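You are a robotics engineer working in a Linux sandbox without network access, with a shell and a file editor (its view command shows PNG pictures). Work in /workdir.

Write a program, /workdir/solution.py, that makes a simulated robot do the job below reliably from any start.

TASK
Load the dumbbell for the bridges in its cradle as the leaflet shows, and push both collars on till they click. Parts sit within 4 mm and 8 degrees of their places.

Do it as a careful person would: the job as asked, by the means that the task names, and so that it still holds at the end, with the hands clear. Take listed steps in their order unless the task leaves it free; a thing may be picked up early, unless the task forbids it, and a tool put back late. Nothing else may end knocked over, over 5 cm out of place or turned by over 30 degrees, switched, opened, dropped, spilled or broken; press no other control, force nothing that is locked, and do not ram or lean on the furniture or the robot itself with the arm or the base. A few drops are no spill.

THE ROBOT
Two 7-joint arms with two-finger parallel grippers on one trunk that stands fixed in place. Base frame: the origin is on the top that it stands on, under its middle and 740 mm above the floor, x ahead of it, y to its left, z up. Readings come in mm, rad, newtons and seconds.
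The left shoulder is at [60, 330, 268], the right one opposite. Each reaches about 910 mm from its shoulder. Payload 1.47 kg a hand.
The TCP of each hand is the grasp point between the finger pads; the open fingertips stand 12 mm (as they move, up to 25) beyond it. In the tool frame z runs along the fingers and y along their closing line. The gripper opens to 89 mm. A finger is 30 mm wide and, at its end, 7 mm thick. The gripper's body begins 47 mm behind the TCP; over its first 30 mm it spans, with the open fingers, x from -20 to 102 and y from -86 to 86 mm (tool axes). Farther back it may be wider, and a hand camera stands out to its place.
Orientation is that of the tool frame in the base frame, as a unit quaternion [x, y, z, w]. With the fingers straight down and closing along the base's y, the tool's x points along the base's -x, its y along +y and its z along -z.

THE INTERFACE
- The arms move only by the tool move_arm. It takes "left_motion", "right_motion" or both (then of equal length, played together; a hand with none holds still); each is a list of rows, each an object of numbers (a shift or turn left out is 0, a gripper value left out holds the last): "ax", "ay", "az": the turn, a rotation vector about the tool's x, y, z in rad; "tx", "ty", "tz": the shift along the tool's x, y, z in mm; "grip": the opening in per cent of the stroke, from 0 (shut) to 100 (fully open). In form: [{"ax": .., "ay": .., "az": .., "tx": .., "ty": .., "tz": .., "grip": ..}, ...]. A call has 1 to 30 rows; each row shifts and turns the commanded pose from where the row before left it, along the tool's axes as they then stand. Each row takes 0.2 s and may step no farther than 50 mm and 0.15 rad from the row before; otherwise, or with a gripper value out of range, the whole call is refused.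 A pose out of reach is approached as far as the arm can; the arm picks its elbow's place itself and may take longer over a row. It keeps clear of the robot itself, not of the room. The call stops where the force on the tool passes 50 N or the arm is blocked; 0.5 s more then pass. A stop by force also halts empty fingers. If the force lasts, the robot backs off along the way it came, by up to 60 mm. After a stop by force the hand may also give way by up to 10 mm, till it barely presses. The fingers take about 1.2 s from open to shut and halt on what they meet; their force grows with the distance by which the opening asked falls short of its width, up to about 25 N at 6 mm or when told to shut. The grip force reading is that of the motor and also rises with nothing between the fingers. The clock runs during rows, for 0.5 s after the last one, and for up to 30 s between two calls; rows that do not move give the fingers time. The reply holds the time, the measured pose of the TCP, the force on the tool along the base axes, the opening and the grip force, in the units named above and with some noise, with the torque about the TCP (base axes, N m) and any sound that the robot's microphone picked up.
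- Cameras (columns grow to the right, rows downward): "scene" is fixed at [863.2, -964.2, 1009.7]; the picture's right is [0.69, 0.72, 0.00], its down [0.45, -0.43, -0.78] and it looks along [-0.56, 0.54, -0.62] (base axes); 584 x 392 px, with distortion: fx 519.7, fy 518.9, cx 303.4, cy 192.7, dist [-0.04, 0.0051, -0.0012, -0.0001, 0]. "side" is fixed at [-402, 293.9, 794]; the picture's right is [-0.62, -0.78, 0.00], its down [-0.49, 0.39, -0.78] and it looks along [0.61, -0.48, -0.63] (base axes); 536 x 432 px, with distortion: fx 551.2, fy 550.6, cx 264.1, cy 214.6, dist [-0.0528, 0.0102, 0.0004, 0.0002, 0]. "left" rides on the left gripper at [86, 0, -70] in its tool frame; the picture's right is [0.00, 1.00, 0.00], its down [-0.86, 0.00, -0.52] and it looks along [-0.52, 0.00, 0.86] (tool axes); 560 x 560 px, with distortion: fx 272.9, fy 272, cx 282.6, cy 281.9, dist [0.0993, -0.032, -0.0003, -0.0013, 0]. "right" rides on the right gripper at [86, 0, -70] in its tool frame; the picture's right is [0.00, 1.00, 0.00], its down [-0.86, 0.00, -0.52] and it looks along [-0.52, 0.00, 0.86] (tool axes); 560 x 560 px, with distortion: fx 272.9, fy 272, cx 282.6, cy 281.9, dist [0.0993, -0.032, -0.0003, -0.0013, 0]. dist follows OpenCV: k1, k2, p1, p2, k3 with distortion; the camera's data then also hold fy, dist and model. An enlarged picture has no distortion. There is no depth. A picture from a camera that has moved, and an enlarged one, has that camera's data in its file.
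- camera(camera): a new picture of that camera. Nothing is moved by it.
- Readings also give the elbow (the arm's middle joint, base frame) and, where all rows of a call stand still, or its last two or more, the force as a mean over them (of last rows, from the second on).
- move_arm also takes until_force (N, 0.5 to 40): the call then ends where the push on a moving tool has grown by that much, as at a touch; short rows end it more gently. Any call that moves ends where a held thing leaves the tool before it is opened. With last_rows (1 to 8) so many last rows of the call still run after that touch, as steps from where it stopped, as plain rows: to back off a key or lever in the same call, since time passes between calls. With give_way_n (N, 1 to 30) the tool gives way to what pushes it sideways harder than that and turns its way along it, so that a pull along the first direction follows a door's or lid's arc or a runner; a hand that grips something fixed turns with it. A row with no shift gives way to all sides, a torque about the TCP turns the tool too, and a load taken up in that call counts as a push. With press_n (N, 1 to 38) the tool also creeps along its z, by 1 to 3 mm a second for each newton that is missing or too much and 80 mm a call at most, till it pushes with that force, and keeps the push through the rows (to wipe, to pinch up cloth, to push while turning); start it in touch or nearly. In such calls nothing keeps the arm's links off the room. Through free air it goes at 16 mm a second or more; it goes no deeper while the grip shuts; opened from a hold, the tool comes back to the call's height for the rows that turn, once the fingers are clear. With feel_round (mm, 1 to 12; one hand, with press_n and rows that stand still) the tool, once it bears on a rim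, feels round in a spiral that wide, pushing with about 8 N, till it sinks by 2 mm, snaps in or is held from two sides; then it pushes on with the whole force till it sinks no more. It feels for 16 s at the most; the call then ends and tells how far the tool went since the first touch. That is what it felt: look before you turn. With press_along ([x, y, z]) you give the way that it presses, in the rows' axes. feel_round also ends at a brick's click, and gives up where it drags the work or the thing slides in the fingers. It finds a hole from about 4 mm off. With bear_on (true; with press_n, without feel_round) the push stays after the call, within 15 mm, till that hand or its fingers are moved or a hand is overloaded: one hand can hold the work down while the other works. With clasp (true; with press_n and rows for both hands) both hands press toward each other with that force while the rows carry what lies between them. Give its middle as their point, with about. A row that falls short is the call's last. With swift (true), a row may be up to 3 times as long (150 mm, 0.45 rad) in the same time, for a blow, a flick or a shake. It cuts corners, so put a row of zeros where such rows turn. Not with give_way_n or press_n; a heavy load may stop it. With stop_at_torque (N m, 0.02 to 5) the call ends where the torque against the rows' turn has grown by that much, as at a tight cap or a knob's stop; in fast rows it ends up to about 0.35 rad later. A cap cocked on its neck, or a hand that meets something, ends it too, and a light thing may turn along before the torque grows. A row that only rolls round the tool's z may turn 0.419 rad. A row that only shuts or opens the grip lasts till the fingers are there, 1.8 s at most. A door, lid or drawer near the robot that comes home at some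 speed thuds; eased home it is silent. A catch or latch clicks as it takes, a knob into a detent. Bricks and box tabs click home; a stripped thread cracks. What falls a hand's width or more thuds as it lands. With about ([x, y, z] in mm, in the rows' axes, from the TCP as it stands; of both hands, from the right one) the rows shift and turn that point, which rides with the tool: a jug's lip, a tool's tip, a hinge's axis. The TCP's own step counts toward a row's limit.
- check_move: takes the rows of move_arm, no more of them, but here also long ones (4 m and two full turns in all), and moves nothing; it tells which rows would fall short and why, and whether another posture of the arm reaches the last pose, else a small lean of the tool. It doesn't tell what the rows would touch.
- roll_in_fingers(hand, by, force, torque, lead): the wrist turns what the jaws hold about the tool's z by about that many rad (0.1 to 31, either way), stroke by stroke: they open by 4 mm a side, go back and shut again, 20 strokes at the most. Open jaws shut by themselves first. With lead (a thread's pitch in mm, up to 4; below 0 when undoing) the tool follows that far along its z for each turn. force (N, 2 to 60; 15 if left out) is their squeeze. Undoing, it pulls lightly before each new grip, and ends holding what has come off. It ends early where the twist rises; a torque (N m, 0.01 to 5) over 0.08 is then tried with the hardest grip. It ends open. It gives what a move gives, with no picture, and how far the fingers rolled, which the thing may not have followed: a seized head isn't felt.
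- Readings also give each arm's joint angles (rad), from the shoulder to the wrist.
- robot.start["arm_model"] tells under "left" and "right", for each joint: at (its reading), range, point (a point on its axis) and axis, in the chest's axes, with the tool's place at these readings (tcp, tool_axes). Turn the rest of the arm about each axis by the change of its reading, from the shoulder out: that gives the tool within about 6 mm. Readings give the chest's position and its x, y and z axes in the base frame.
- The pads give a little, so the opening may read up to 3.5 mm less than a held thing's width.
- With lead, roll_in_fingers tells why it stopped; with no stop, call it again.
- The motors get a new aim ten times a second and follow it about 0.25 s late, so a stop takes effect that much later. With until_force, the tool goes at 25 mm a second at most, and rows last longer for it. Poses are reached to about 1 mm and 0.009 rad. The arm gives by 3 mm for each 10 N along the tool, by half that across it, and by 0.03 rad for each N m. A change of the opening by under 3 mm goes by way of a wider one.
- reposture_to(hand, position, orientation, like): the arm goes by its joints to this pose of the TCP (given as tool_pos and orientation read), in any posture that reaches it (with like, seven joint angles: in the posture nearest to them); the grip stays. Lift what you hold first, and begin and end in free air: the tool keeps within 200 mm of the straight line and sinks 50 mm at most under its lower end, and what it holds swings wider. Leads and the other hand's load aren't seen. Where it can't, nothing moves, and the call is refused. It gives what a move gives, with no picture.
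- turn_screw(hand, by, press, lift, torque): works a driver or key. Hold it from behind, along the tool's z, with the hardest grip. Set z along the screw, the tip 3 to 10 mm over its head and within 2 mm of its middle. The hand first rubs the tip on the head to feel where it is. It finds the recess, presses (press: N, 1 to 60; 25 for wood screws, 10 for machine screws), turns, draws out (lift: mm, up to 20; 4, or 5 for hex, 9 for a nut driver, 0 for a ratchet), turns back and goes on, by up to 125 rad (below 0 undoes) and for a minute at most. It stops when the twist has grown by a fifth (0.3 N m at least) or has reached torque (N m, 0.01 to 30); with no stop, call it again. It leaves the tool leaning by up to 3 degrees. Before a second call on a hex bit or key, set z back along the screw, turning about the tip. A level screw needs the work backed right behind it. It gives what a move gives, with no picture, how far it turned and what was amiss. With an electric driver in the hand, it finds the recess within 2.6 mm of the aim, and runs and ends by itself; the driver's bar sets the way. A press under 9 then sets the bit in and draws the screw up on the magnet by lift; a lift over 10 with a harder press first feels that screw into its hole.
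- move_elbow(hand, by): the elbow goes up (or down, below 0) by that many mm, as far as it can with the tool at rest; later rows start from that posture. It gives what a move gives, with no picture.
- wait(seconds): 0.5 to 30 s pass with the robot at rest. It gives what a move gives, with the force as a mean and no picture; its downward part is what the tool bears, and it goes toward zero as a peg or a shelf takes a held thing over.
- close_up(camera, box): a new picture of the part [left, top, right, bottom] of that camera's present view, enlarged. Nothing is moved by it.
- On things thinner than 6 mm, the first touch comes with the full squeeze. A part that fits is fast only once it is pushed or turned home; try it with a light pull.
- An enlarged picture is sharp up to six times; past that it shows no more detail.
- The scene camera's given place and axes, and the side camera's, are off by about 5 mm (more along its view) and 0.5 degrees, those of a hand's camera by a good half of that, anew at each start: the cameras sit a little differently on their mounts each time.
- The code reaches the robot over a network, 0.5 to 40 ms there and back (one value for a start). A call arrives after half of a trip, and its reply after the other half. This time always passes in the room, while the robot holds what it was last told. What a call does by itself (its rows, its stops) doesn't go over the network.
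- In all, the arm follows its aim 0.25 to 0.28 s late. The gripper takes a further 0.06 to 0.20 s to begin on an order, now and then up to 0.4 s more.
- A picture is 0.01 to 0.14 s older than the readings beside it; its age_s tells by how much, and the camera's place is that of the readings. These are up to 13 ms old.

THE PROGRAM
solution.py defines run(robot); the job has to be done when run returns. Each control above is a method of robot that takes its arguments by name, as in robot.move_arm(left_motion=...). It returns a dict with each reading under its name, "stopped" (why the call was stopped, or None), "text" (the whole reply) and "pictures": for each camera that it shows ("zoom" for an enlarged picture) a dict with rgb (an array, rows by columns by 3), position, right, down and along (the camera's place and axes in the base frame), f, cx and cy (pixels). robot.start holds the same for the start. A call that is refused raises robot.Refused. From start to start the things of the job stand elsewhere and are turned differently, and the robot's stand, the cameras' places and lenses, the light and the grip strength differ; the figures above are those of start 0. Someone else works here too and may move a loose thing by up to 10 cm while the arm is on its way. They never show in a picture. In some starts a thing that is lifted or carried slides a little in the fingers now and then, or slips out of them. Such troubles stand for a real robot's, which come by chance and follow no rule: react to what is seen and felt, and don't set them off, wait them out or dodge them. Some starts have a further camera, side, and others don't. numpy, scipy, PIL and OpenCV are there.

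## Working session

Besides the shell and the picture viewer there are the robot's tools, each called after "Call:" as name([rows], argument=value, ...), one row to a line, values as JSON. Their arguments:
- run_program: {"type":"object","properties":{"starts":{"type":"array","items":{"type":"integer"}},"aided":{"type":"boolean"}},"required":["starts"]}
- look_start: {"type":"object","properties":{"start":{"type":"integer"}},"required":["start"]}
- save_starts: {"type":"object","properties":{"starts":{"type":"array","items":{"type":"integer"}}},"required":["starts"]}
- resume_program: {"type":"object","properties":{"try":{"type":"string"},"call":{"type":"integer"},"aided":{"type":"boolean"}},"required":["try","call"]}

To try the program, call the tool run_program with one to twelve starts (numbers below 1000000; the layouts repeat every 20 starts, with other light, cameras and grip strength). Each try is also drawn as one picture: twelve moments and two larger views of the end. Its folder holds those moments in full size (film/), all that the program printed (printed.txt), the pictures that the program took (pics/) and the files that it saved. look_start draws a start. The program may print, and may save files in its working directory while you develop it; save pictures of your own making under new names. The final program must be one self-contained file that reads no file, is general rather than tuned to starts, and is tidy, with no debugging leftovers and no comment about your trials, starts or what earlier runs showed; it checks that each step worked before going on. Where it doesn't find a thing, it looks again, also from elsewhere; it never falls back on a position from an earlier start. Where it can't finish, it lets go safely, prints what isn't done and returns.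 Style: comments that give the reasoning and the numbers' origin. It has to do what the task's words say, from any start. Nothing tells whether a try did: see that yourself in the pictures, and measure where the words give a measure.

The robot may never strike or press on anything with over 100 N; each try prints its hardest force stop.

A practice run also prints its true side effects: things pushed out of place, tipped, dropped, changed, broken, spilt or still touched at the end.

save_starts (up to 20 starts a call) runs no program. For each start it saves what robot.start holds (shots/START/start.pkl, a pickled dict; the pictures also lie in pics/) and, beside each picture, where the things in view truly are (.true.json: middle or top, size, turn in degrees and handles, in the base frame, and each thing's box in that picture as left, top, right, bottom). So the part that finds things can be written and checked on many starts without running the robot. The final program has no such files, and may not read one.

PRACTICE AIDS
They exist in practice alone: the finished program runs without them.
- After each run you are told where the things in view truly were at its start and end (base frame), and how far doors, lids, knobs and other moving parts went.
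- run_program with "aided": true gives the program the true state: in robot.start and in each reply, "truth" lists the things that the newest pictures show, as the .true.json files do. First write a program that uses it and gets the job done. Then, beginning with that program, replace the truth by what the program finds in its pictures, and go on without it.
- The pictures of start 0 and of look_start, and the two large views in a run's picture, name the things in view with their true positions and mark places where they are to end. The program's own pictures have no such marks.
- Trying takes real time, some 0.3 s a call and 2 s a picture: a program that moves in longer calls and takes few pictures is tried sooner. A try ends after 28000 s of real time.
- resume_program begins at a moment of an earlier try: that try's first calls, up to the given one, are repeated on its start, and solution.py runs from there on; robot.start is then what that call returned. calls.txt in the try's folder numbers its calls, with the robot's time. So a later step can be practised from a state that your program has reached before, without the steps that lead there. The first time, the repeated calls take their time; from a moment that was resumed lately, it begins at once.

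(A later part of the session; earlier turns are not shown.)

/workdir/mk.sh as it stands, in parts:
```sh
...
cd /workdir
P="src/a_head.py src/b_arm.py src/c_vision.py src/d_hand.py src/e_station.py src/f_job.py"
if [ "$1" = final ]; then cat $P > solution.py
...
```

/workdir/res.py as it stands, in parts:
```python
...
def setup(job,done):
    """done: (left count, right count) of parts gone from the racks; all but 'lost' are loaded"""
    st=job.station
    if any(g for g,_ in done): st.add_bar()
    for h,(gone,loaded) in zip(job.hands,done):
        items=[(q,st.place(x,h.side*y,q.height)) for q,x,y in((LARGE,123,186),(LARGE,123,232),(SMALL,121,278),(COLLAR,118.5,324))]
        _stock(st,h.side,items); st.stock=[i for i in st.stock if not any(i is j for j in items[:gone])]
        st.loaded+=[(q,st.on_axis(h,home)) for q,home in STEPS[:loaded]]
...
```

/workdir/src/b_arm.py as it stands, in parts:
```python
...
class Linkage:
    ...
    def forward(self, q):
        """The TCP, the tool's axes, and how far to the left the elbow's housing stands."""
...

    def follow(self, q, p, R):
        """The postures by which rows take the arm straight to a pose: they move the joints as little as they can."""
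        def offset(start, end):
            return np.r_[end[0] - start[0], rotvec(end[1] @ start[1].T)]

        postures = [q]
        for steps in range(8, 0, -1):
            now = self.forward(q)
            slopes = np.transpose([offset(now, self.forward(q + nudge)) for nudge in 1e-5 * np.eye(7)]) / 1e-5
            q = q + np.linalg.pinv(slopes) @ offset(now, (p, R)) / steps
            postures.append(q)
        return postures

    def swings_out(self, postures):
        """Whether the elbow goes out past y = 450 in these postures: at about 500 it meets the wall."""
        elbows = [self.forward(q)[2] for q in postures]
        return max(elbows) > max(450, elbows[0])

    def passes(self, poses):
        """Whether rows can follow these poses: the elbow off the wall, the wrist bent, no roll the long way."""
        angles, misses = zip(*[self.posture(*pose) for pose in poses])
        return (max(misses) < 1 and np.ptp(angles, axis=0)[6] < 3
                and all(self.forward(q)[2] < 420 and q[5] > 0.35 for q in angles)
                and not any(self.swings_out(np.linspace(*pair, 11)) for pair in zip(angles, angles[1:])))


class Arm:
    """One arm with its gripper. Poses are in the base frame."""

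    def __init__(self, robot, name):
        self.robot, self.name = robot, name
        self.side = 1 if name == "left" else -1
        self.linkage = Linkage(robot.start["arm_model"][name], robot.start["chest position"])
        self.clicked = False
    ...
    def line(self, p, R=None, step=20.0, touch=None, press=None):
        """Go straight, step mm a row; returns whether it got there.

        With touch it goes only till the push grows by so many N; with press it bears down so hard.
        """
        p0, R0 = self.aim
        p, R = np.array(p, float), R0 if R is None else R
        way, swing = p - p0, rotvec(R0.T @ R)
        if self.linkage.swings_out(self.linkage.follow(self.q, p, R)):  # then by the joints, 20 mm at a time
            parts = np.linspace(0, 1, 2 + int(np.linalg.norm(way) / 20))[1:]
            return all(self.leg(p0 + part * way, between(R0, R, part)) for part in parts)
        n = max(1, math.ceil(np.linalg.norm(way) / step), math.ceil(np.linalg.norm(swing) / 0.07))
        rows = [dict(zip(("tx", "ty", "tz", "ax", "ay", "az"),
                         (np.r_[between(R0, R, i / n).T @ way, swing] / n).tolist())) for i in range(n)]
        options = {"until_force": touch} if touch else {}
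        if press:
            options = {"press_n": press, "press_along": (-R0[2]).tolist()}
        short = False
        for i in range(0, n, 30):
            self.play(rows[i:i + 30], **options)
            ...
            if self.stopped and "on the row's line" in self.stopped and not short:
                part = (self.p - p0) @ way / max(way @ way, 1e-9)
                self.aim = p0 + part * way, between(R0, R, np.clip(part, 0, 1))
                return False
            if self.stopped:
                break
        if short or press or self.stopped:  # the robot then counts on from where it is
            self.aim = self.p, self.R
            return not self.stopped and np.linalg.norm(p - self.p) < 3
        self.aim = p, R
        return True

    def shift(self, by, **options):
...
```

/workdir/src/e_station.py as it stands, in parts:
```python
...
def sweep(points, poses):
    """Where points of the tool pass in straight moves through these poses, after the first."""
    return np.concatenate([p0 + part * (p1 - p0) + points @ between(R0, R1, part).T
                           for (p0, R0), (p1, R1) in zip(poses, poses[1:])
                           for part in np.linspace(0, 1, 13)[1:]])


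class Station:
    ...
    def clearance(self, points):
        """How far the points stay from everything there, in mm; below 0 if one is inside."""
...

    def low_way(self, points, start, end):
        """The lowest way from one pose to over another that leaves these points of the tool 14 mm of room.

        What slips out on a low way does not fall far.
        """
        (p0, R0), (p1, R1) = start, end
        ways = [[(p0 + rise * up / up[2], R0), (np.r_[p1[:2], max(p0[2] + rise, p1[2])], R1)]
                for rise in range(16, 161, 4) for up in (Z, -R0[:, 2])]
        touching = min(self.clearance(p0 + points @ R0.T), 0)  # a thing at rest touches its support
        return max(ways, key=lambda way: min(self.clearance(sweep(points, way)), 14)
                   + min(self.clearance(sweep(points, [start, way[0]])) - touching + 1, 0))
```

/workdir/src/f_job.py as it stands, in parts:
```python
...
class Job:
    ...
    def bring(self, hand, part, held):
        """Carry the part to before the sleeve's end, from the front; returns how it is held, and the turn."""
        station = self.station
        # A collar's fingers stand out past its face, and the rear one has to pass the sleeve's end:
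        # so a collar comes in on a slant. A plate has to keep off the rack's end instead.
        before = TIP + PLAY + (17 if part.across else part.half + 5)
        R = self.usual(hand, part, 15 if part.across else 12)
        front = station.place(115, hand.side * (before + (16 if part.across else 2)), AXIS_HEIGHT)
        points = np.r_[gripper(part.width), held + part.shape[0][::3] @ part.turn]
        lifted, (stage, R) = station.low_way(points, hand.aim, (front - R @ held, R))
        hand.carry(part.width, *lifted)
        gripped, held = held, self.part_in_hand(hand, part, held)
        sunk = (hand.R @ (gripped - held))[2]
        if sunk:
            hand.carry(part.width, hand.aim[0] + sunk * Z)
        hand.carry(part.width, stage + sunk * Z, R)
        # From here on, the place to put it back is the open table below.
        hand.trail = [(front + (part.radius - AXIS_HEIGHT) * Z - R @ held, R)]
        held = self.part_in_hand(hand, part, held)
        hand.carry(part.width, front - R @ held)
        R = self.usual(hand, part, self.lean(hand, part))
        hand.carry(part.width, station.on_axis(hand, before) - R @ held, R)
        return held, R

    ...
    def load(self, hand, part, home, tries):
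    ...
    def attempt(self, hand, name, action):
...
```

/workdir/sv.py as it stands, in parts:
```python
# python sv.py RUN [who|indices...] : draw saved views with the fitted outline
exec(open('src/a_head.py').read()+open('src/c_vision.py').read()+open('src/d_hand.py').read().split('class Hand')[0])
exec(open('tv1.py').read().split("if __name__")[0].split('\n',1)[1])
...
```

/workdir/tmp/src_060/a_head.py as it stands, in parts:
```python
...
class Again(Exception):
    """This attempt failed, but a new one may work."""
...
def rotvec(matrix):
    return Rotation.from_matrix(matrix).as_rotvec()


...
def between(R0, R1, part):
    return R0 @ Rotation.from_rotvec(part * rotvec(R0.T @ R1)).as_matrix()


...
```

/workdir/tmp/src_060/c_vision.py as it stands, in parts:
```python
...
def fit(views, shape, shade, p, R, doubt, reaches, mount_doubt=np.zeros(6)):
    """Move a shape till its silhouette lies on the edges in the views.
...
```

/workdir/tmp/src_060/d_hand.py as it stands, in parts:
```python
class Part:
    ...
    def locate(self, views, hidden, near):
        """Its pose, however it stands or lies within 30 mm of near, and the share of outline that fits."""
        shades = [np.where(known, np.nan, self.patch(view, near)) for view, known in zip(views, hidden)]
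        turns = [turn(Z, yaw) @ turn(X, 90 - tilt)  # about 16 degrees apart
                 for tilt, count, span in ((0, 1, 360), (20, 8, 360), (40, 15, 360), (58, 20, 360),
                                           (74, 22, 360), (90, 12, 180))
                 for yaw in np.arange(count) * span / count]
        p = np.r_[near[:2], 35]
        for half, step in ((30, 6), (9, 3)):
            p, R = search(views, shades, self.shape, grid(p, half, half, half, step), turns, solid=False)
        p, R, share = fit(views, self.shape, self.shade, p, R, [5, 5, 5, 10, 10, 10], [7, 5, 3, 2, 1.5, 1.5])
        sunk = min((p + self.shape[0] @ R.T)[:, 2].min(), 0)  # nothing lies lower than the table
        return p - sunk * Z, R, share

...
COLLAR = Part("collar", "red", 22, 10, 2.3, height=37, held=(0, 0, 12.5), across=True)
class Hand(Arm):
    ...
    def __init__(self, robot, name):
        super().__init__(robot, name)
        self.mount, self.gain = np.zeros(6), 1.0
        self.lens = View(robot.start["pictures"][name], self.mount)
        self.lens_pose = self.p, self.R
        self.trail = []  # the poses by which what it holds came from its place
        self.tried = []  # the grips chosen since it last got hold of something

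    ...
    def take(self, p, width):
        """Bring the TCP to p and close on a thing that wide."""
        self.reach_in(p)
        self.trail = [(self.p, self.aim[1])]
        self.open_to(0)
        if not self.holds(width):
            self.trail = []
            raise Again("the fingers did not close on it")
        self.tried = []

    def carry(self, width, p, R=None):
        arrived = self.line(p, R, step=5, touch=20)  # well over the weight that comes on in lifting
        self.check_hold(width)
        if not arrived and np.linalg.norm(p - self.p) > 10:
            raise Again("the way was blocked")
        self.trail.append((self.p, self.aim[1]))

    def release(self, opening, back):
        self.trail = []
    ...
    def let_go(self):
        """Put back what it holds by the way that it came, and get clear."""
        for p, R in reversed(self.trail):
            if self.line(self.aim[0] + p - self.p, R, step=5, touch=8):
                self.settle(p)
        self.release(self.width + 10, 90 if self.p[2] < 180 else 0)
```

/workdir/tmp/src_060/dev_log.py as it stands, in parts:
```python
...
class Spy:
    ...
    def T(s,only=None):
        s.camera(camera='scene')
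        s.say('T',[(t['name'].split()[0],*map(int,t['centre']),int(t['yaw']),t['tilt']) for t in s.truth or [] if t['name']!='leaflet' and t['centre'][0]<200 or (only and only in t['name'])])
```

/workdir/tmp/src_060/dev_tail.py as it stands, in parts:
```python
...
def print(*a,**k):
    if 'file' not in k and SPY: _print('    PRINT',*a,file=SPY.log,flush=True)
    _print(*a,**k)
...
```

```bash
cd /workdir && python - <<'E'
d=open('src/d_hand.py').read()
d=d.replace('''        p, R, share = fit(views, self.shape, self.shade, p, R, [5, 5, 5, 10, 10, 10], [7, 5, 3, 2, 1.5, 1.5])
''','''        # A collar looks much the same at many tilts, so lying flat is always tried as well.
        fits = [fit(views, self.shape, self.shade, *guess, [5, 5, 5, 10, 10, 10], [7, 5, 3, 2, 1.5, 1.5])
                for guess in ((p, R), (np.r_[p[:2], self.half], turns[0]))]
        p, R, share = max(fits, key=lambda found: found[2])
''')
open('src/d_hand.py','w').write(d)
E
cat > tmp/b2.py <<'E'
def body(job,spy):
    setup(job,[(4,3),(4,4)])
    h=job.left; h.carry(44,h.aim[0]+95*Z); spy.T()
    h.carry(44,np.array([223,43,125.])); spy.T()
E
python res.py 058_start509 tmp/b2.py; sed -n 404,412p runs/062_start509/calls.txt
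```

```text
1390 solution.py
[124.8984352531646, -49.78506788873906, 0.0]
404 611.7 s reposture_to
405 612.7 s reposture_to
406 614.0 s wait
407 614.0 s close_up
408 615.4 s move_arm
409 618.1 s move_arm
410 619.9 s move_arm
411 625.1 s move_arm
412 631.6 s move_arm
```

Call:
resume_program(try="062_start509", call=410, aided=true)

```text
start 509: the program ran to its end; ended at 623 s after 4 calls; force stops 0; side effects: bell collar left is still touched; picture: runs/064_start509/film.png
truly, at the start (base frame, mm): dumbbell bar middle [236.0, -44.0, 20.0], turned 176.0 degrees; large weight plate middle [248.0, 136.0, 53.0], turned 180.0 degrees; large weight plate middle [248.0, 182.0, 53.0], turned -180.0 degrees; small weight plate middle [247.0, 228.0, 43.0], turned 180.0 degrees; large weight plate middle [248.0, -236.0, 53.0], turned 180.0 degrees; large weight plate middle [248.0, -282.0, 53.0], turned 180.0 degrees; small weight plate middle [243.0, -328.0, 43.0], turned 0.0 degrees; lock collar middle [243.0, 274.0, 37.0], turned 180.0 degrees; lock collar middle [243.0, -374.0, 37.0], turned 0.0 degrees; leaflet middle [413.0, -34.0, 133.0], turned -91.0 degrees; leaflet middle [671.0, -50.0, 133.0], turned 90.0 degrees
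truly, at the end (base frame, mm): dumbbell bar middle [124.0, -49.0, 62.0], turned 180.0 degrees; large weight plate middle [124.0, 21.0, 60.0], turned 180.0 degrees; large weight plate middle [124.0, 32.0, 60.0], turned 180.0 degrees; small weight plate middle [124.0, 42.0, 60.0], turned 180.0 degrees; large weight plate middle [124.0, -120.0, 60.0], turned -180.0 degrees; large weight plate middle [124.0, -131.0, 60.0], turned 180.0 degrees; small weight plate middle [124.0, -141.0, 61.0], turned 180.0 degrees; lock collar middle [105.0, 136.0, 10.0], turned 93.0 degrees; lock collar middle [124.0, -157.0, 62.0], turned 180.0 degrees; leaflet middle [413.0, -34.0, 133.0], turned -91.0 degrees
Not done: Again('the way was blocked')
calls 1 maxW 0
```

```bash
cd /workdir && cut -c1-220 runs/064_start509/log.txt
```

```text
1 reposture_to REFUSED it found no way there; nothing moved
    PRINT Not done: Again('the way was blocked')
    PRINT calls 1 maxW 0
```

```bash
cd /workdir && python - <<'E'
b=open('src/b_arm.py').read()
old=b[b.index("    def follow(self"):b.index("    def passes(self")]
new='''    def swings_out(self, postures):
        """Whether the elbow goes out past y = 450 in these postures: at about 500 it meets the wall."""
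        elbows = [self.forward(q)[2] for q in postures]
        return max(elbows) > max(450, elbows[0])

    def follows(self, start, p, R):
        """The share of the straight way to a pose that rows can go before the elbow swings out."""
        def offset(old, new):
            return np.r_[new[0] - old[0], rotvec(new[1] @ old[1].T)]

        q = start
        for done in range(8):  # rows move the joints as little as they can
            now = self.forward(q)
            slopes = np.transpose([offset(now, self.forward(q + nudge)) for nudge in 1e-5 * np.eye(7)]) / 1e-5
            q = q + np.linalg.pinv(slopes) @ offset(now, (p, R)) / (8 - done)
            if self.swings_out([start, q]):
                return done / 8
        return 1

'''
b=b.replace(old,new)
old=b[b.index("        p0, R0 = self.aim\n        p, R = np.array(p, float), R0 if"):b.index("        n = max(1, math.ceil(np.linalg.norm(way) / step)")]
new='''        p0, R0 = self.aim
        goal, R = np.array(p, float), R0 if R is None else R
        share = self.linkage.follows(self.q, goal, R)
        way, swing = share * (goal - p0), share * rotvec(R0.T @ R)
        p, R = p0 + way, between(R0, R, share)
'''
b=b.replace(old,new)
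b=b.replace('''            return not self.stopped and np.linalg.norm(p - self.p) < 3
        self.aim = p, R
        return True
''','''            return not self.stopped and np.linalg.norm(goal - self.p) < 3
        self.aim = p, R
        return share == 1
''')
open('src/b_arm.py','w').write(b)

d=open('src/d_hand.py').read()
d=d.replace('''            raise Again("the fingers did not close on it")
        self.tried = []
''','''            raise Again("the fingers did not close on it")
''').replace('''            raise Again("the way was blocked")
        self.trail.append((self.p, self.aim[1]))
''','''            raise Again("the way was blocked")
        self.trail.append((self.p, self.aim[1]))
        self.tried = []
''').replace("# the grips chosen since it last got hold of something","# the grips chosen since it last carried something")
open('src/d_hand.py','w').write(d)

e=open('src/e_station.py').read()
old=e[e.index("    def low_way(self"):]
new='''    def low_way(self, hand, points, end):
        """The hand's lowest way to over a pose that leaves these points of the tool 14 mm of room.

        What slips out on a low way does not fall far.
        """
        (p0, R0), (p1, R1) = hand.aim, end
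        ways = [[(p0 + rise * up / up[2], R0), (np.r_[p1[:2], max(p0[2] + rise, p1[2])], R1)]
                for rise in range(16, 161, 4) for up in (Z, -R0[:, 2])]
        touching = min(self.clearance(p0 + points @ R0.T), 0)  # a thing at rest touches its support

        def room(way):
            return (min(self.clearance(sweep(points, way)), 14)
                    + min(self.clearance(sweep(points, [hand.aim, way[0]])) - touching + 1, 0))

        ways.sort(key=room, reverse=True)
        return next((way for way in ways if room(way) > 2 and hand.linkage.follows(hand.q, *way[0]) == 1), ways[0])
'''
e=e.replace(old,new); open('src/e_station.py','w').write(e)
s=open('src/f_job.py').read()
s=s.replace("station.low_way(points, hand.aim, ","station.low_way(hand, points, ")
open('src/f_job.py','w').write(s)
print(s.count("low_way(hand, points"))
E
python -c "
a=[(1,'a'),(2,'b'),(2,'c'),(1,'d')]; print(sorted(a,key=lambda x:x[0],reverse=True), max(a,key=lambda x:x[0]))"
cat > tmp/b2.py <<'E'
def body(job,spy):
    setup(job,[(4,3),(4,4)])
    h=job.left; h.trail=[(h.p,h.aim[1])]
    try: h.carry(44,h.aim[0]+95*Z)
    except Again as why: print(why); h.let_go()
    spy.T()
    job.missing.append('x'); job.attempt(h,'x',lambda t: job.load(h,COLLAR,106.5,1))
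E
python res.py 058_start509 tmp/b2.py
```

```text
2
[(2, 'b'), (2, 'c'), (1, 'a'), (1, 'd')] (2, 'b')
1398 solution.py
[124.8984352531646, -49.78506788873906, 0.0]
```

Call:
resume_program(try="062_start509", call=410, aided=true)

```text
start 509: the program ran to its end; ended at 880 s after 166 calls; force stops 0; side effects: none; picture: runs/065_start509/film.png
truly, at the start (base frame, mm): dumbbell bar middle [236.0, -44.0, 20.0], turned 176.0 degrees; large weight plate middle [248.0, 136.0, 53.0], turned 180.0 degrees; large weight plate middle [248.0, 182.0, 53.0], turned -180.0 degrees; small weight plate middle [247.0, 228.0, 43.0], turned 180.0 degrees; large weight plate middle [248.0, -236.0, 53.0], turned 180.0 degrees; large weight plate middle [248.0, -282.0, 53.0], turned 180.0 degrees; small weight plate middle [243.0, -328.0, 43.0], turned 0.0 degrees; lock collar middle [243.0, 274.0, 37.0], turned 180.0 degrees; lock collar middle [243.0, -374.0, 37.0], turned 0.0 degrees; leaflet middle [413.0, -34.0, 133.0], turned -91.0 degrees; leaflet middle [671.0, -50.0, 133.0], turned 90.0 degrees
truly, at the end (base frame, mm): dumbbell bar middle [124.0, -49.0, 62.0], turned 180.0 degrees; large weight plate middle [124.0, 21.0, 60.0], turned 180.0 degrees; large weight plate middle [124.0, 32.0, 60.0], turned 180.0 degrees; small weight plate middle [124.0, 42.0, 60.0], turned 180.0 degrees; large weight plate middle [124.0, -120.0, 60.0], turned 180.0 degrees; large weight plate middle [124.0, -131.0, 60.0], turned 180.0 degrees; small weight plate middle [124.0, -141.0, 61.0], turned 180.0 degrees; lock collar middle [125.0, 58.0, 62.0], turned 0.0 degrees; lock collar middle [124.0, -157.0, 62.0], turned 180.0 degrees; leaflet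 middle [413.0, -34.0, 133.0], turned -91.0 degrees
the way was blocked
x: the arm cannot get there
x: the fingers met something on their way in
x: the collar first had to be moved to where it can be gripped
x: the collar first had to be moved to where it can be gripped
calls 163 maxW 447
```

```bash
cd /workdir; grep -v -E 'close_up|wait|leaflet' runs/065_start509/log.txt | cut -c1-200 | head -24; grep -E 'PRINT|FIT locate' runs/065_start509/log.txt | cut -c1-200
```

```text
      changed [('lock', 105, 137, 68, 94, 176)]
1 625s move l [108.1, 134.5, 88.4] F [-1.1, -0.5, -1.6] M [0.03, 0.0, -0.02] w 42.9 q [ 0.74 -0.72  0.57  2.98  0.55  1.03  1.69] W446  
    PRINT the way was blocked
      changed [('lock', 105, 136, 11, 94, 176)]
2 629s move l [108.3, 134.4, 31.9] F [-0.4, 0.3, 0.8] M [0.0, 0.0, 0.01] w 42.9 q [ 0.72 -0.44  0.68  3.03  0.62  0.71  1.67] W380 stopped in row 12 (left hand): UNTIL; the commanded pose now lies on 
      changed [('lock', 105, 136, 10, 94, 180)]
3 630s move l [108.2, 134.4, 31.8] F [0.4, 0.5, 0.3] M [-0.02, 0.03, 0.02] w 52.3 q [ 0.71 -0.44  0.68  3.03  0.62  0.71  1.67] W380  
4 631s move l [120.8, 126.4, 108.6] F [-0.6, 0.6, -0.7] M [-0.01, 0.0, -0.01] w 52.3 q [ 0.69 -0.72  0.55  2.92  0.5   1.09  1.68] W445  
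5 camera {'camera': 'scene'}
    T [('dumbbell', 124, -49, 62, 180, 90), ('large', 124, 21, 60, 180, 90), ('large', 124, 32, 60, 180, 90), ('small', 124, 42, 60, 180, 90), ('large', 124, -120, 60, -180, 90), ('large', 124, -131, 
6 634s repo l [210.9, 162.2, 184.8] F [-1.0, 0.4, 0.0] M [0.0, 0.04, 0.02] w 52.3 q [-0.11 -0.99  0.73  2.71  0.59  1.49  0.6 ] W336  
7 636s repo l [300.7, 198.7, 259.5] F [-0.7, 0.0, -0.3] M [-0.01, -0.02, 0.0] w 52.3 q [-0.25 -0.67  0.54  2.42  0.35  1.51  0.1 ] W346  
10 640s repo l [235.9, 105.2, 199.8] F [0.0, 0.5, -0.4] M [-0.01, -0.01, -0.02] w 52.3 q [-0.03 -0.7   0.72  2.56  0.55  1.36 -1.22] W355  
13 644s repo l [270.8, 141.1, 200.3] F [0.1, 0.2, -0.3] M [-0.01, 0.02, 0.02] w 52.3 q [-0.13 -0.66  0.67  2.55  0.48  1.34  0.24] W350  
16 648s repo l [235.5, 175.5, 199.8] F [0.3, -1.0, -0.8] M [0.01, -0.04, -0.02] w 52.3 q [-0.14 -0.9   0.63  2.67  0.52  1.47  1.7 ] W342  
    FIT locate v3 [105.29 136.86   8.88] moved [ 1.5  -1.08  0.88] axis [0.03 0.   1.  ] share 0.96 [('lock', [105.0, 136.0, 10.0], 94.0, 180)]
    FIT locate v3 [105.28 136.87   8.86] moved [ 1.49 -1.07 -1.14] axis [0.03 0.01 1.  ] share 0.97 [('lock', [105.0, 136.0, 10.0], 94.0, 180)]
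19 655s move l [235.6, 175.2, 199.8] F [0.7, -0.1, -0.8] M [0.01, 0.0, 0.02] w 56.1 q [-0.14 -0.9   0.64  2.67  0.52  1.46  1.7 ] W342  
20 reposture_to REFUSED it found no way there; nothing moved
    PRINT x: the arm cannot get there
21 656s move l [235.6, 175.2, 199.8] F [0.6, -0.3, 0.3] M [-0.02, -0.01, 0.0] w 65.8 q [-0.14 -0.9   0.64  2.67  0.52  1.46  1.7 ] W342  
22 657s move l [235.6, 175.2, 199.8] F [-0.8, 0.2, 1.1] M [0.02, -0.01, 0.04] w 65.8 q [-0.14 -0.9   0.64  2.67  0.52  1.46  1.7 ] W342  
23 659s repo l [301.3, 200.1, 260.0] F [0.5, 0.5, -0.9] M [0.03, -0.01, 0.02] w 65.8 q [-0.25 -0.68  0.53  2.42  0.35  1.51  0.1 ] W346  
26 663s repo l [236.0, 106.0, 199.8] F [0.1, -1.0, 0.1] M [-0.02, 0.01, 0.02] w 65.8 q [-0.03 -0.7   0.72  2.56  0.54  1.36 -1.23] W355  
    PRINT the way was blocked
    FIT locate v3 [105.29 136.86   8.88] moved [ 1.5  -1.08  0.88] axis [0.03 0.   1.  ] share 0.96 [('lock', [105.0, 136.0, 10.0], 94.0, 180)]
    FIT locate v3 [105.28 136.87   8.86] moved [ 1.49 -1.07 -1.14] axis [0.03 0.01 1.  ] share 0.97 [('lock', [105.0, 136.0, 10.0], 94.0, 180)]
    PRINT x: the arm cannot get there
    FIT locate v7 [105.84 136.78   9.6 ] moved [-1.13 -1.12 -1.4 ] axis [0.02 0.01 1.  ] share 0.97 [('lock', [105.0, 136.0, 10.0], 94.0, 180)]
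    FIT locate v7 [105.84 136.77   9.61] moved [-1.14 -1.13 -0.39] axis [0.02 0.01 1.  ] share 0.97 [('lock', [105.0, 136.0, 10.0], 94.0, 180)]
    PRINT x: the fingers met something on their way in
    FIT locate v12 [105.53 136.86   9.1 ] moved [-1.27 -0.73 -1.9 ] axis [0.03 0.01 1.  ] share 0.97 [('lock', [105.0, 136.0, 10.0], 94.0, 180)]
    FIT locate v12 [105.52 136.86   9.09] moved [-1.28 -0.73 -0.91] axis [0.03 0.01 1.  ] share 0.97 [('lock', [105.0, 136.0, 10.0], 94.0, 180)]
    PRINT x: the collar first had to be moved to where it can be gripped
    FIT locate v17 [247.51  23.13   9.24] moved [-0.59 -1.21 -1.76] axis [0.01 0.01 1.  ] share 0.95 [('lock', [247.0, 23.0, 10.0], 89.0, 180)]
    FIT locate v17 [247.53  23.13   9.27] moved [-0.58 -1.21 -0.73] axis [0.01 0.01 1.  ] share 0.95 [('lock', [247.0, 23.0, 10.0], 89.0, 180)]
    PRINT x: the collar first had to be moved to where it can be gripped
    FIT locate v22 [245.41  60.84  20.56] moved [-1.22  0.37 -2.44] axis [0.02 1.   0.  ] share 1.00 [('lock', [245.0, 61.0, 21.0], 179.0, 90)]
    FIT locate v22 [245.37  59.16  20.06] moved [-1.26 -1.31 10.06] axis [ 0.05 -0.56  0.83] share 0.45 [('lock', [245.0, 61.0, 21.0], 179.0, 90)]
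    PRINT calls 163 maxW 447
```

```bash
cd /workdir && rm -rf tmp/src_065 && cp -r src tmp/src_065 && cat src/dev_drop.py src/dev_tail.py && ./mk.sh src/dev_drop.py
```

```text
# dev only: practise the recovery by letting parts fall on purpose
_take,_carry=Hand.take,Hand.carry
RNG=None; ARMED={}
def take(self,p,width):
    global RNG
    if RNG is None: RNG=np.random.default_rng(int(abs(SPY.start['pictures']['left']['rgb'].astype(int).sum()))%100000)
    _take(self,p,width)
    again=ARMED.get('last')==(self.name,width) and ARMED.get('fell')
    ARMED.update(last=(self.name,width),fell=False,d=(8+200*RNG.random()**1.5) if RNG.random()<(0.05 if again or width>70 else 0.55) else 1e9)
def carry(self,width,p,R=None):
    p0,R0=self.aim; n=np.linalg.norm(np.array(p)-p0)
    if n>ARMED.get('d',1e9):
        t=ARMED['d']/n; ARMED.update(d=1e9,fell=True)
        self.line(p0+t*(p-p0),between(R0,R0 if R is None else R,t),step=5)
        self.open_to(self.width+5); self.feel(); self.open_to(0)
        print('DROP',self.name,width,'at',self.p.round(),[(t['name'].split()[0],*map(int,t['centre']),int(t['yaw']),t['tilt']) for t in SPY.truth if 'leaf' not in t['name'] and (t['tilt'] not in (89,90,91) or t['centre'][2] not in (37,43,53,60,61,62))],file=SPY.log)
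        self.check_hold(width)
    ARMED['d']=ARMED.get('d',1e9)-n
    _carry(self,width,p,R)
Hand.take,Hand.carry=take,carry

_run, _fit, _look = run, fit, Hand.look
SPY=None; VIEWS=[]
def fit(views, shape, shade, p, R, *a, **k):
    import inspect
    out=_fit(views, shape, shade, p, R, *a, **k)
    who=inspect.stack()[1].function
    near=sorted(SPY.truth or [],key=lambda t:np.linalg.norm(np.array(t['centre'])-out[0]))[:1]
    SPY.say('FIT',who,'v%d'%(len(VIEWS)-1),out[0],'moved',out[0]-p,'axis',out[1][:,1],'share %.2f'%out[2],[(t['name'].split()[0],t['centre'],t['yaw'],t['tilt']) for t in near])
    for v in VIEWS[-len(views):]: v.update(who=who,p0=p,R0=R,p=out[0],R=out[1],shape=shape)
    return out
def look(self,*a,**k):
    v=_look(self,*a,**k); VIEWS.append(dict(pic=SPY.pic,mount=self.mount,tp=self.p,tR=self.R,hand=self.name,n=SPY.n,truth=SPY.truth,gain=self.gain)); return v
Hand.look=look
_bih=Job.bar_in_hand
def bih(hand,held):
    out=_bih(hand,held); SPY.say('BARHELD',held,out,out is not None and hand.where(out),[t['centre'] for t in SPY.truth or [] if 'bar' in t['name']]); return out
Job.bar_in_hand=staticmethod(bih)
_print=print
def print(*a,**k):
    if 'file' not in k and SPY: _print('    PRINT',*a,file=SPY.log,flush=True)
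    _print(*a,**k)
_stock=Station.add_rack
def add_rack(self,side,stock):
    SPY.say('STOCK',[(q.name,p.round().tolist()) for q,p in stock]); _stock(self,side,stock)
Station.add_rack=add_rack
def run(robot):
    global SPY
    SPY=Spy(robot)
    try: _run(SPY)
    finally:
        for v in VIEWS: v['pic']['rgb']=cv2.imencode('.jpg',v['pic']['rgb'],[1,96])[1]
        pickle.dump(VIEWS,open('views.pkl','wb')); print('calls',SPY.n,'maxW %.0f'%SPY.maxW)
1392 solution.py
```

Call:
run_program(starts=[480,481,482,484,485,486,488,489], aided=true)

```text
start 480: the program ran to its end; ended at 796 s after 526 calls; force stops 0; side effects: none; picture: runs/066_start480/film.png
truly, at the start (base frame, mm): dumbbell bar middle [228.0, -86.0, 20.0], turned 168.0 degrees; large weight plate middle [248.0, 86.0, 53.0], turned 180.0 degrees; large weight plate middle [248.0, 132.0, 53.0], turned 180.0 degrees; small weight plate middle [247.0, 178.0, 43.0], turned 180.0 degrees; large weight plate middle [247.0, -286.0, 53.0], turned 180.0 degrees; large weight plate middle [247.0, -332.0, 53.0], turned 180.0 degrees; small weight plate middle [243.0, -378.0, 43.0], turned 0.0 degrees; lock collar middle [243.0, 224.0, 37.0], turned 180.0 degrees; lock collar middle [243.0, -424.0, 37.0], turned 0.0 degrees; leaflet middle [419.0, -132.0, 133.0], turned -89.0 degrees; leaflet middle [671.0, -100.0, 133.0], turned 90.0 degrees
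truly, at the end (base frame, mm): dumbbell bar middle [124.0, -98.0, 62.0], turned -180.0 degrees; large weight plate middle [124.0, -28.0, 60.0], turned -180.0 degrees; large weight plate middle [124.0, -17.0, 60.0], turned -180.0 degrees; small weight plate middle [124.0, -7.0, 60.0], turned -180.0 degrees; large weight plate middle [125.0, -169.0, 61.0], turned -179.0 degrees; large weight plate middle [125.0, -180.0, 61.0], turned -179.0 degrees; small weight plate middle [125.0, -190.0, 60.0], turned 1.0 degrees; lock collar middle [124.0, 9.0, 62.0], turned 0.0 degrees; lock collar middle [125.0, -206.0, 62.0], turned -180.0 degrees; leaflet middle [419.0, -132.0, 133.0], turned -89.0 degrees
the left large plate at 81 mm: it slipped out of the fingers
the left small plate at 91 mm: it slipped out of the fingers
the right small plate at 91 mm: it slipped out of the fingers
the right small plate at 91 mm: the small plate is not where it seemed to be
the right small plate at 91 mm: the small plate first had to be moved to where it can be gripped
The dumbbell is loaded, and both collars clicked.
calls 526 maxW 439

start 481: the program ran to its end; ended at 941 s after 617 calls; force stops 0; side effects: none; picture: runs/066_start481/film.png
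truly, at the start (base frame, mm): dumbbell bar middle [240.0, -74.0, 20.0], turned 178.0 degrees; large weight plate middle [248.0, 136.0, 53.0], turned 180.0 degrees; large weight plate middle [248.0, 182.0, 53.0], turned 180.0 degrees; small weight plate middle [247.0, 228.0, 43.0], turned 180.0 degrees; large weight plate middle [247.0, -236.0, 53.0], turned 180.0 degrees; large weight plate middle [247.0, -282.0, 53.0], turned 180.0 degrees; small weight plate middle [243.0, -328.0, 43.0], turned 0.0 degrees; lock collar middle [243.0, 274.0, 37.0], turned 180.0 degrees; lock collar middle [243.0, -374.0, 37.0], turned 0.0 degrees; leaflet middle [415.0, -61.0, 133.0], turned -91.0 degrees; leaflet middle [671.0, -50.0, 133.0], turned 90.0 degrees
truly, at the end (base frame, mm): dumbbell bar middle [124.0, -48.0, 62.0], turned 180.0 degrees; large weight plate middle [124.0, 22.0, 60.0], turned 180.0 degrees; large weight plate middle [124.0, 33.0, 61.0], turned 180.0 degrees; small weight plate middle [124.0, 43.0, 60.0], turned 180.0 degrees; large weight plate middle [124.0, -119.0, 60.0], turned 180.0 degrees; large weight plate middle [124.0, -130.0, 60.0], turned 180.0 degrees; small weight plate middle [124.0, -140.0, 60.0], turned 0.0 degrees; lock collar middle [124.0, 60.0, 62.0], turned 0.0 degrees; lock collar middle [124.0, -156.0, 62.0], turned 180.0 degrees; leaflet middle [415.0, -61.0, 133.0], turned -91.0 degrees
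the right large plate at 70 mm: it slid down to the fingertips
the left large plate at 81 mm: it slipped out of the fingers
the left large plate at 81 mm: the large plate first had to be moved to where it can be gripped
the left small plate at 91 mm: it is askew in the fingers
the left small plate at 91 mm: it slipped out of the fingers
the left small plate at 91 mm: the small plate first had to be moved to where it can be gripped
the right small plate at 91 mm: it slipped out of the fingers
The dumbbell is loaded, and both collars clicked.
calls 617 maxW 448

start 482: the program ran to its end; ended at 1244 s after 828 calls; force stops 0; side effects: none; picture: runs/066_start482/film.png
truly, at the start (base frame, mm): dumbbell bar middle [241.0, -37.0, 20.0], turned -168.0 degrees; large weight plate middle [248.0, 136.0, 53.0], turned 180.0 degrees; large weight plate middle [248.0, 182.0, 53.0], turned -180.0 degrees; small weight plate middle [247.0, 228.0, 43.0], turned 180.0 degrees; large weight plate middle [248.0, -236.0, 53.0], turned 180.0 degrees; large weight plate middle [248.0, -282.0, 53.0], turned 180.0 degrees; small weight plate middle [243.0, -328.0, 43.0], turned 0.0 degrees; lock collar middle [243.0, 274.0, 37.0], turned 180.0 degrees; lock collar middle [243.0, -374.0, 37.0], turned 0.0 degrees; leaflet middle [416.0, -50.0, 133.0], turned -90.0 degrees; leaflet middle [671.0, -50.0, 133.0], turned 90.0 degrees
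truly, at the end (base frame, mm): dumbbell bar middle [124.0, -49.0, 62.0], turned -180.0 degrees; large weight plate middle [124.0, 22.0, 60.0], turned -180.0 degrees; large weight plate middle [124.0, 33.0, 60.0], turned -180.0 degrees; small weight plate middle [124.0, 43.0, 61.0], turned -180.0 degrees; large weight plate middle [124.0, -119.0, 60.0], turned -180.0 degrees; large weight plate middle [124.0, -130.0, 60.0], turned -180.0 degrees; small weight plate middle [124.0, -140.0, 60.0], turned 0.0 degrees; lock collar middle [124.0, 59.0, 62.0], turned -180.0 degrees; lock collar middle [124.0, -156.0, 62.0], turned -180.0 degrees; leaflet middle [416.0, -50.0, 133.0], turned -90.0 degrees
the left large plate at 70 mm: it slid down to the fingertips
the right large plate at 81 mm: it slipped out of the fingers
the right large plate at 81 mm: the large plate first had to be moved to where it can be gripped
the left small plate at 91 mm: it slid down to the fingertips
the left small plate at 91 mm: it slid down to the fingertips
the right small plate at 91 mm: it slipped out of the fingers
the left collar at 106 mm: it slipped out of the fingers
the left collar at 106 mm: it slipped out of the fingers
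the left collar at 106 mm: the fingers met something on their way in
the left collar at 106 mm: the collar first had to be moved to where it can be gripped
the left collar at 106 mm: it slipped out of the fingers
the left collar at 106 mm: it slipped out of the fingers
the left collar at 106 mm: the fingers did not close on it
the left collar at 106 mm: the collar first had to be moved to where it can be gripped
the left collar at 106 mm: it slipped out of the fingers
The dumbbell is loaded, and both collars clicked.
calls 828 maxW 546

start 484: the program ran to its end; ended at 603 s after 414 calls; force stops 0; side effects: bell plate left on the floor; picture: runs/066_start484/film.png
truly, at the start (base frame, mm): dumbbell bar middle [272.0, 7.0, 20.0], turned -175.0 degrees; large weight plate middle [248.0, 186.0, 53.0], turned 180.0 degrees; large weight plate middle [248.0, 232.0, 53.0], turned -180.0 degrees; small weight plate middle [247.0, 278.0, 43.0], turned 180.0 degrees; large weight plate middle [248.0, -186.0, 53.0], turned 180.0 degrees; large weight plate middle [248.0, -232.0, 53.0], turned 180.0 degrees; small weight plate middle [243.0, -278.0, 43.0], turned 0.0 degrees; lock collar middle [243.0, 324.0, 37.0], turned 180.0 degrees; lock collar middle [243.0, -324.0, 37.0], turned 0.0 degrees; leaflet middle [416.0, 0.0, 133.0], turned -90.0 degrees; leaflet middle [671.0, 0.0, 133.0], turned 90.0 degrees
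truly, at the end (base frame, mm): dumbbell bar middle [125.0, 0.0, 62.0], turned -1.0 degrees; large weight plate middle [125.0, 71.0, 61.0], turned 0.0 degrees; large weight plate middle [125.0, 82.0, 60.0], turned -1.0 degrees; small weight plate middle [-417.0, 132.0, -702.0], turned 3.0 degrees; large weight plate middle [124.0, -70.0, 60.0], turned 179.0 degrees; large weight plate middle [124.0, -81.0, 60.0], turned 179.0 degrees; small weight plate middle [243.0, -278.0, 43.0], turned 0.0 degrees; lock collar middle [243.0, 324.0, 37.0], turned -180.0 degrees; lock collar middle [243.0, -324.0, 37.0], turned 0.0 degrees; leaflet middle [416.0, 0.0, 133.0], turned -90.0 degrees
the bar: it slipped out of the fingers
the left large plate at 81 mm: it slipped out of the fingers
the left small plate at 91 mm: it slipped out of the fingers
the left small plate at 91 mm: it slipped out of the fingers
the left small plate at 91 mm: the small plate first had to be moved to where it can be gripped
the left small plate at 91 mm: it slipped out of the fingers
Stopped: no small plate is to be found on the left side. Not in place: the left small plate at 91 mm, the right small plate at 91 mm, the left collar at 106 mm, the right collar at 106 mm.
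calls 414 maxW 401

start 485: the program ran to its end; ended at 1084 s after 738 calls; force stops 0; side effects: none; picture: runs/066_start485/film.png
truly, at the start (base frame, mm): dumbbell bar middle [221.0, -78.0, 20.0], turned -173.0 degrees; large weight plate middle [248.0, 136.0, 53.0], turned 180.0 degrees; large weight plate middle [248.0, 182.0, 53.0], turned -180.0 degrees; small weight plate middle [247.0, 228.0, 43.0], turned 180.0 degrees; large weight plate middle [248.0, -236.0, 53.0], turned 180.0 degrees; large weight plate middle [248.0, -282.0, 53.0], turned 180.0 degrees; small weight plate middle [243.0, -328.0, 43.0], turned 0.0 degrees; lock collar middle [243.0, 274.0, 37.0], turned 180.0 degrees; lock collar middle [243.0, -374.0, 37.0], turned 0.0 degrees; leaflet middle [416.0, -50.0, 133.0], turned -90.0 degrees
truly, at the end (base frame, mm): dumbbell bar middle [124.0, -48.0, 62.0], turned 180.0 degrees; large weight plate middle [124.0, 22.0, 61.0], turned 180.0 degrees; large weight plate middle [124.0, 33.0, 60.0], turned 180.0 degrees; small weight plate middle [125.0, 43.0, 61.0], turned 180.0 degrees; large weight plate middle [124.0, -119.0, 61.0], turned 180.0 degrees; large weight plate middle [124.0, -130.0, 60.0], turned 180.0 degrees; small weight plate middle [124.0, -140.0, 61.0], turned 180.0 degrees; lock collar middle [125.0, 60.0, 62.0], turned 0.0 degrees; lock collar middle [124.0, -156.0, 62.0], turned 180.0 degrees; leaflet middle [416.0, -50.0, 133.0], turned -90.0 degrees
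the left large plate at 70 mm: it slipped out of the fingers
the right large plate at 70 mm: it slipped out of the fingers
the right large plate at 81 mm: it slipped out of the fingers
the left large plate at 81 mm: it slid down to the fingertips
the left small plate at 91 mm: it slid down to the fingertips
the right collar at 106 mm: it slipped out of the fingers
the right collar at 106 mm: the fingers did not close on it
the right collar at 106 mm: the collar first had to be moved to where it can be gripped
the right collar at 106 mm: it slipped out of the fingers
the right collar at 106 mm: the collar first had to be moved to where it can be gripped
the right collar at 106 mm: it slipped out of the fingers
The dumbbell is loaded, and both collars clicked.
calls 738 maxW 381

start 486: the program ran to its end; ended at 880 s after 575 calls; force stops 0; side effects: none; picture: runs/066_start486/film.png
truly, at the start (base frame, mm): dumbbell bar middle [252.0, -77.0, 20.0], turned -180.0 degrees; large weight plate middle [248.0, 136.0, 53.0], turned 180.0 degrees; large weight plate middle [248.0, 182.0, 53.0], turned -180.0 degrees; small weight plate middle [247.0, 228.0, 43.0], turned 180.0 degrees; large weight plate middle [248.0, -236.0, 53.0], turned 180.0 degrees; large weight plate middle [248.0, -282.0, 53.0], turned 180.0 degrees; small weight plate middle [243.0, -328.0, 43.0], turned 0.0 degrees; lock collar middle [243.0, 274.0, 37.0], turned 180.0 degrees; lock collar middle [243.0, -374.0, 37.0], turned 0.0 degrees; leaflet middle [416.0, -50.0, 133.0], turned -90.0 degrees; leaflet middle [671.0, -50.0, 133.0], turned 90.0 degrees
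truly, at the end (base frame, mm): dumbbell bar middle [124.0, -50.0, 62.0], turned 180.0 degrees; large weight plate middle [124.0, 20.0, 60.0], turned 180.0 degrees; large weight plate middle [124.0, 31.0, 61.0], turned 0.0 degrees; small weight plate middle [124.0, 41.0, 60.0], turned 180.0 degrees; large weight plate middle [124.0, -121.0, 60.0], turned 180.0 degrees; large weight plate middle [124.0, -132.0, 60.0], turned 180.0 degrees; small weight plate middle [124.0, -142.0, 60.0], turned 180.0 degrees; lock collar middle [124.0, 58.0, 62.0], turned 180.0 degrees; lock collar middle [124.0, -158.0, 62.0], turned 180.0 degrees; leaflet middle [416.0, -50.0, 133.0], turned -90.0 degrees
the left large plate at 70 mm: it slid down to the fingertips
the right small plate at 91 mm: it slipped out of the fingers
the right small plate at 91 mm: the small plate first had to be moved to where it can be gripped
the right small plate at 91 mm: it slipped out of the fingers
the right small plate at 91 mm: the small plate first had to be moved to where it can be gripped
the left collar at 106 mm: it slipped out of the fingers
The dumbbell is loaded, and both collars clicked.
calls 575 maxW 419

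start 488: the program ran to its end; ended at 924 s after 631 calls; force stops 0; side effects: none; picture: runs/066_start488/film.png
truly, at the start (base frame, mm): dumbbell bar middle [268.0, -14.0, 20.0], turned -176.0 degrees; large weight plate middle [248.0, 186.0, 53.0], turned 180.0 degrees; large weight plate middle [248.0, 232.0, 53.0], turned 180.0 degrees; small weight plate middle [247.0, 278.0, 43.0], turned 180.0 degrees; large weight plate middle [248.0, -186.0, 53.0], turned 180.0 degrees; large weight plate middle [247.0, -232.0, 53.0], turned 180.0 degrees; small weight plate middle [243.0, -278.0, 43.0], turned 0.0 degrees; lock collar middle [243.0, 324.0, 37.0], turned 180.0 degrees; lock collar middle [243.0, -324.0, 37.0], turned 0.0 degrees; leaflet middle [416.0, 18.0, 133.0], turned -91.0 degrees; leaflet middle [671.0, 0.0, 133.0], turned 90.0 degrees
truly, at the end (base frame, mm): dumbbell bar middle [124.0, 0.0, 62.0], turned 180.0 degrees; large weight plate middle [124.0, 71.0, 60.0], turned 180.0 degrees; large weight plate middle [124.0, 82.0, 60.0], turned 180.0 degrees; small weight plate middle [125.0, 92.0, 60.0], turned 180.0 degrees; large weight plate middle [124.0, -70.0, 60.0], turned 0.0 degrees; large weight plate middle [124.0, -81.0, 60.0], turned 180.0 degrees; small weight plate middle [124.0, -91.0, 61.0], turned -180.0 degrees; lock collar middle [124.0, 108.0, 62.0], turned 180.0 degrees; lock collar middle [124.0, -107.0, 62.0], turned 180.0 degrees; leaflet middle [416.0, 18.0, 133.0], turned -91.0 degrees
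the right large plate at 70 mm: it slipped out of the fingers
the right large plate at 70 mm: it slid down to the fingertips
the right large plate at 81 mm: it slid down to the fingertips
the left collar at 106 mm: it slipped out of the fingers
the left collar at 106 mm: it slipped out of the fingers
the left collar at 106 mm: the way was blocked
the left collar at 106 mm: it slipped out of the fingers
the left collar at 106 mm: the collar is not home
The dumbbell is loaded, and both collars clicked.
calls 631 maxW 483

start 489: the program ran to its end; ended at 764 s after 497 calls; force stops 0; side effects: none; picture: runs/066_start489/film.png
truly, at the start (base frame, mm): dumbbell bar middle [236.0, -44.0, 20.0], turned 176.0 degrees; large weight plate middle [248.0, 136.0, 53.0], turned 180.0 degrees; large weight plate middle [248.0, 182.0, 53.0], turned 180.0 degrees; small weight plate middle [247.0, 228.0, 43.0], turned 180.0 degrees; large weight plate middle [247.0, -236.0, 53.0], turned 180.0 degrees; large weight plate middle [247.0, -282.0, 53.0], turned 180.0 degrees; small weight plate middle [243.0, -328.0, 43.0], turned 0.0 degrees; lock collar middle [243.0, 274.0, 37.0], turned 180.0 degrees; lock collar middle [243.0, -374.0, 37.0], turned 0.0 degrees; leaflet middle [413.0, -34.0, 133.0], turned -91.0 degrees; leaflet middle [671.0, -50.0, 133.0], turned 90.0 degrees
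truly, at the end (base frame, mm): dumbbell bar middle [124.0, -49.0, 62.0], turned -180.0 degrees; large weight plate middle [124.0, 21.0, 60.0], turned -180.0 degrees; large weight plate middle [124.0, 32.0, 60.0], turned -180.0 degrees; small weight plate middle [124.0, 42.0, 60.0], turned -180.0 degrees; large weight plate middle [124.0, -120.0, 61.0], turned -180.0 degrees; large weight plate middle [124.0, -131.0, 60.0], turned -180.0 degrees; small weight plate middle [124.0, -141.0, 61.0], turned -180.0 degrees; lock collar middle [124.0, 58.0, 62.0], turned 0.0 degrees; lock collar middle [124.0, -157.0, 62.0], turned -180.0 degrees; leaflet middle [413.0, -34.0, 133.0], turned -91.0 degrees
the right large plate at 70 mm: it slipped out of the fingers
the left large plate at 81 mm: it slid down to the fingertips
the left collar at 106 mm: it slipped out of the fingers
the left collar at 106 mm: the collar first had to be moved to where it can be gripped
The dumbbell is loaded, and both collars clicked.
calls 497 maxW 422
```

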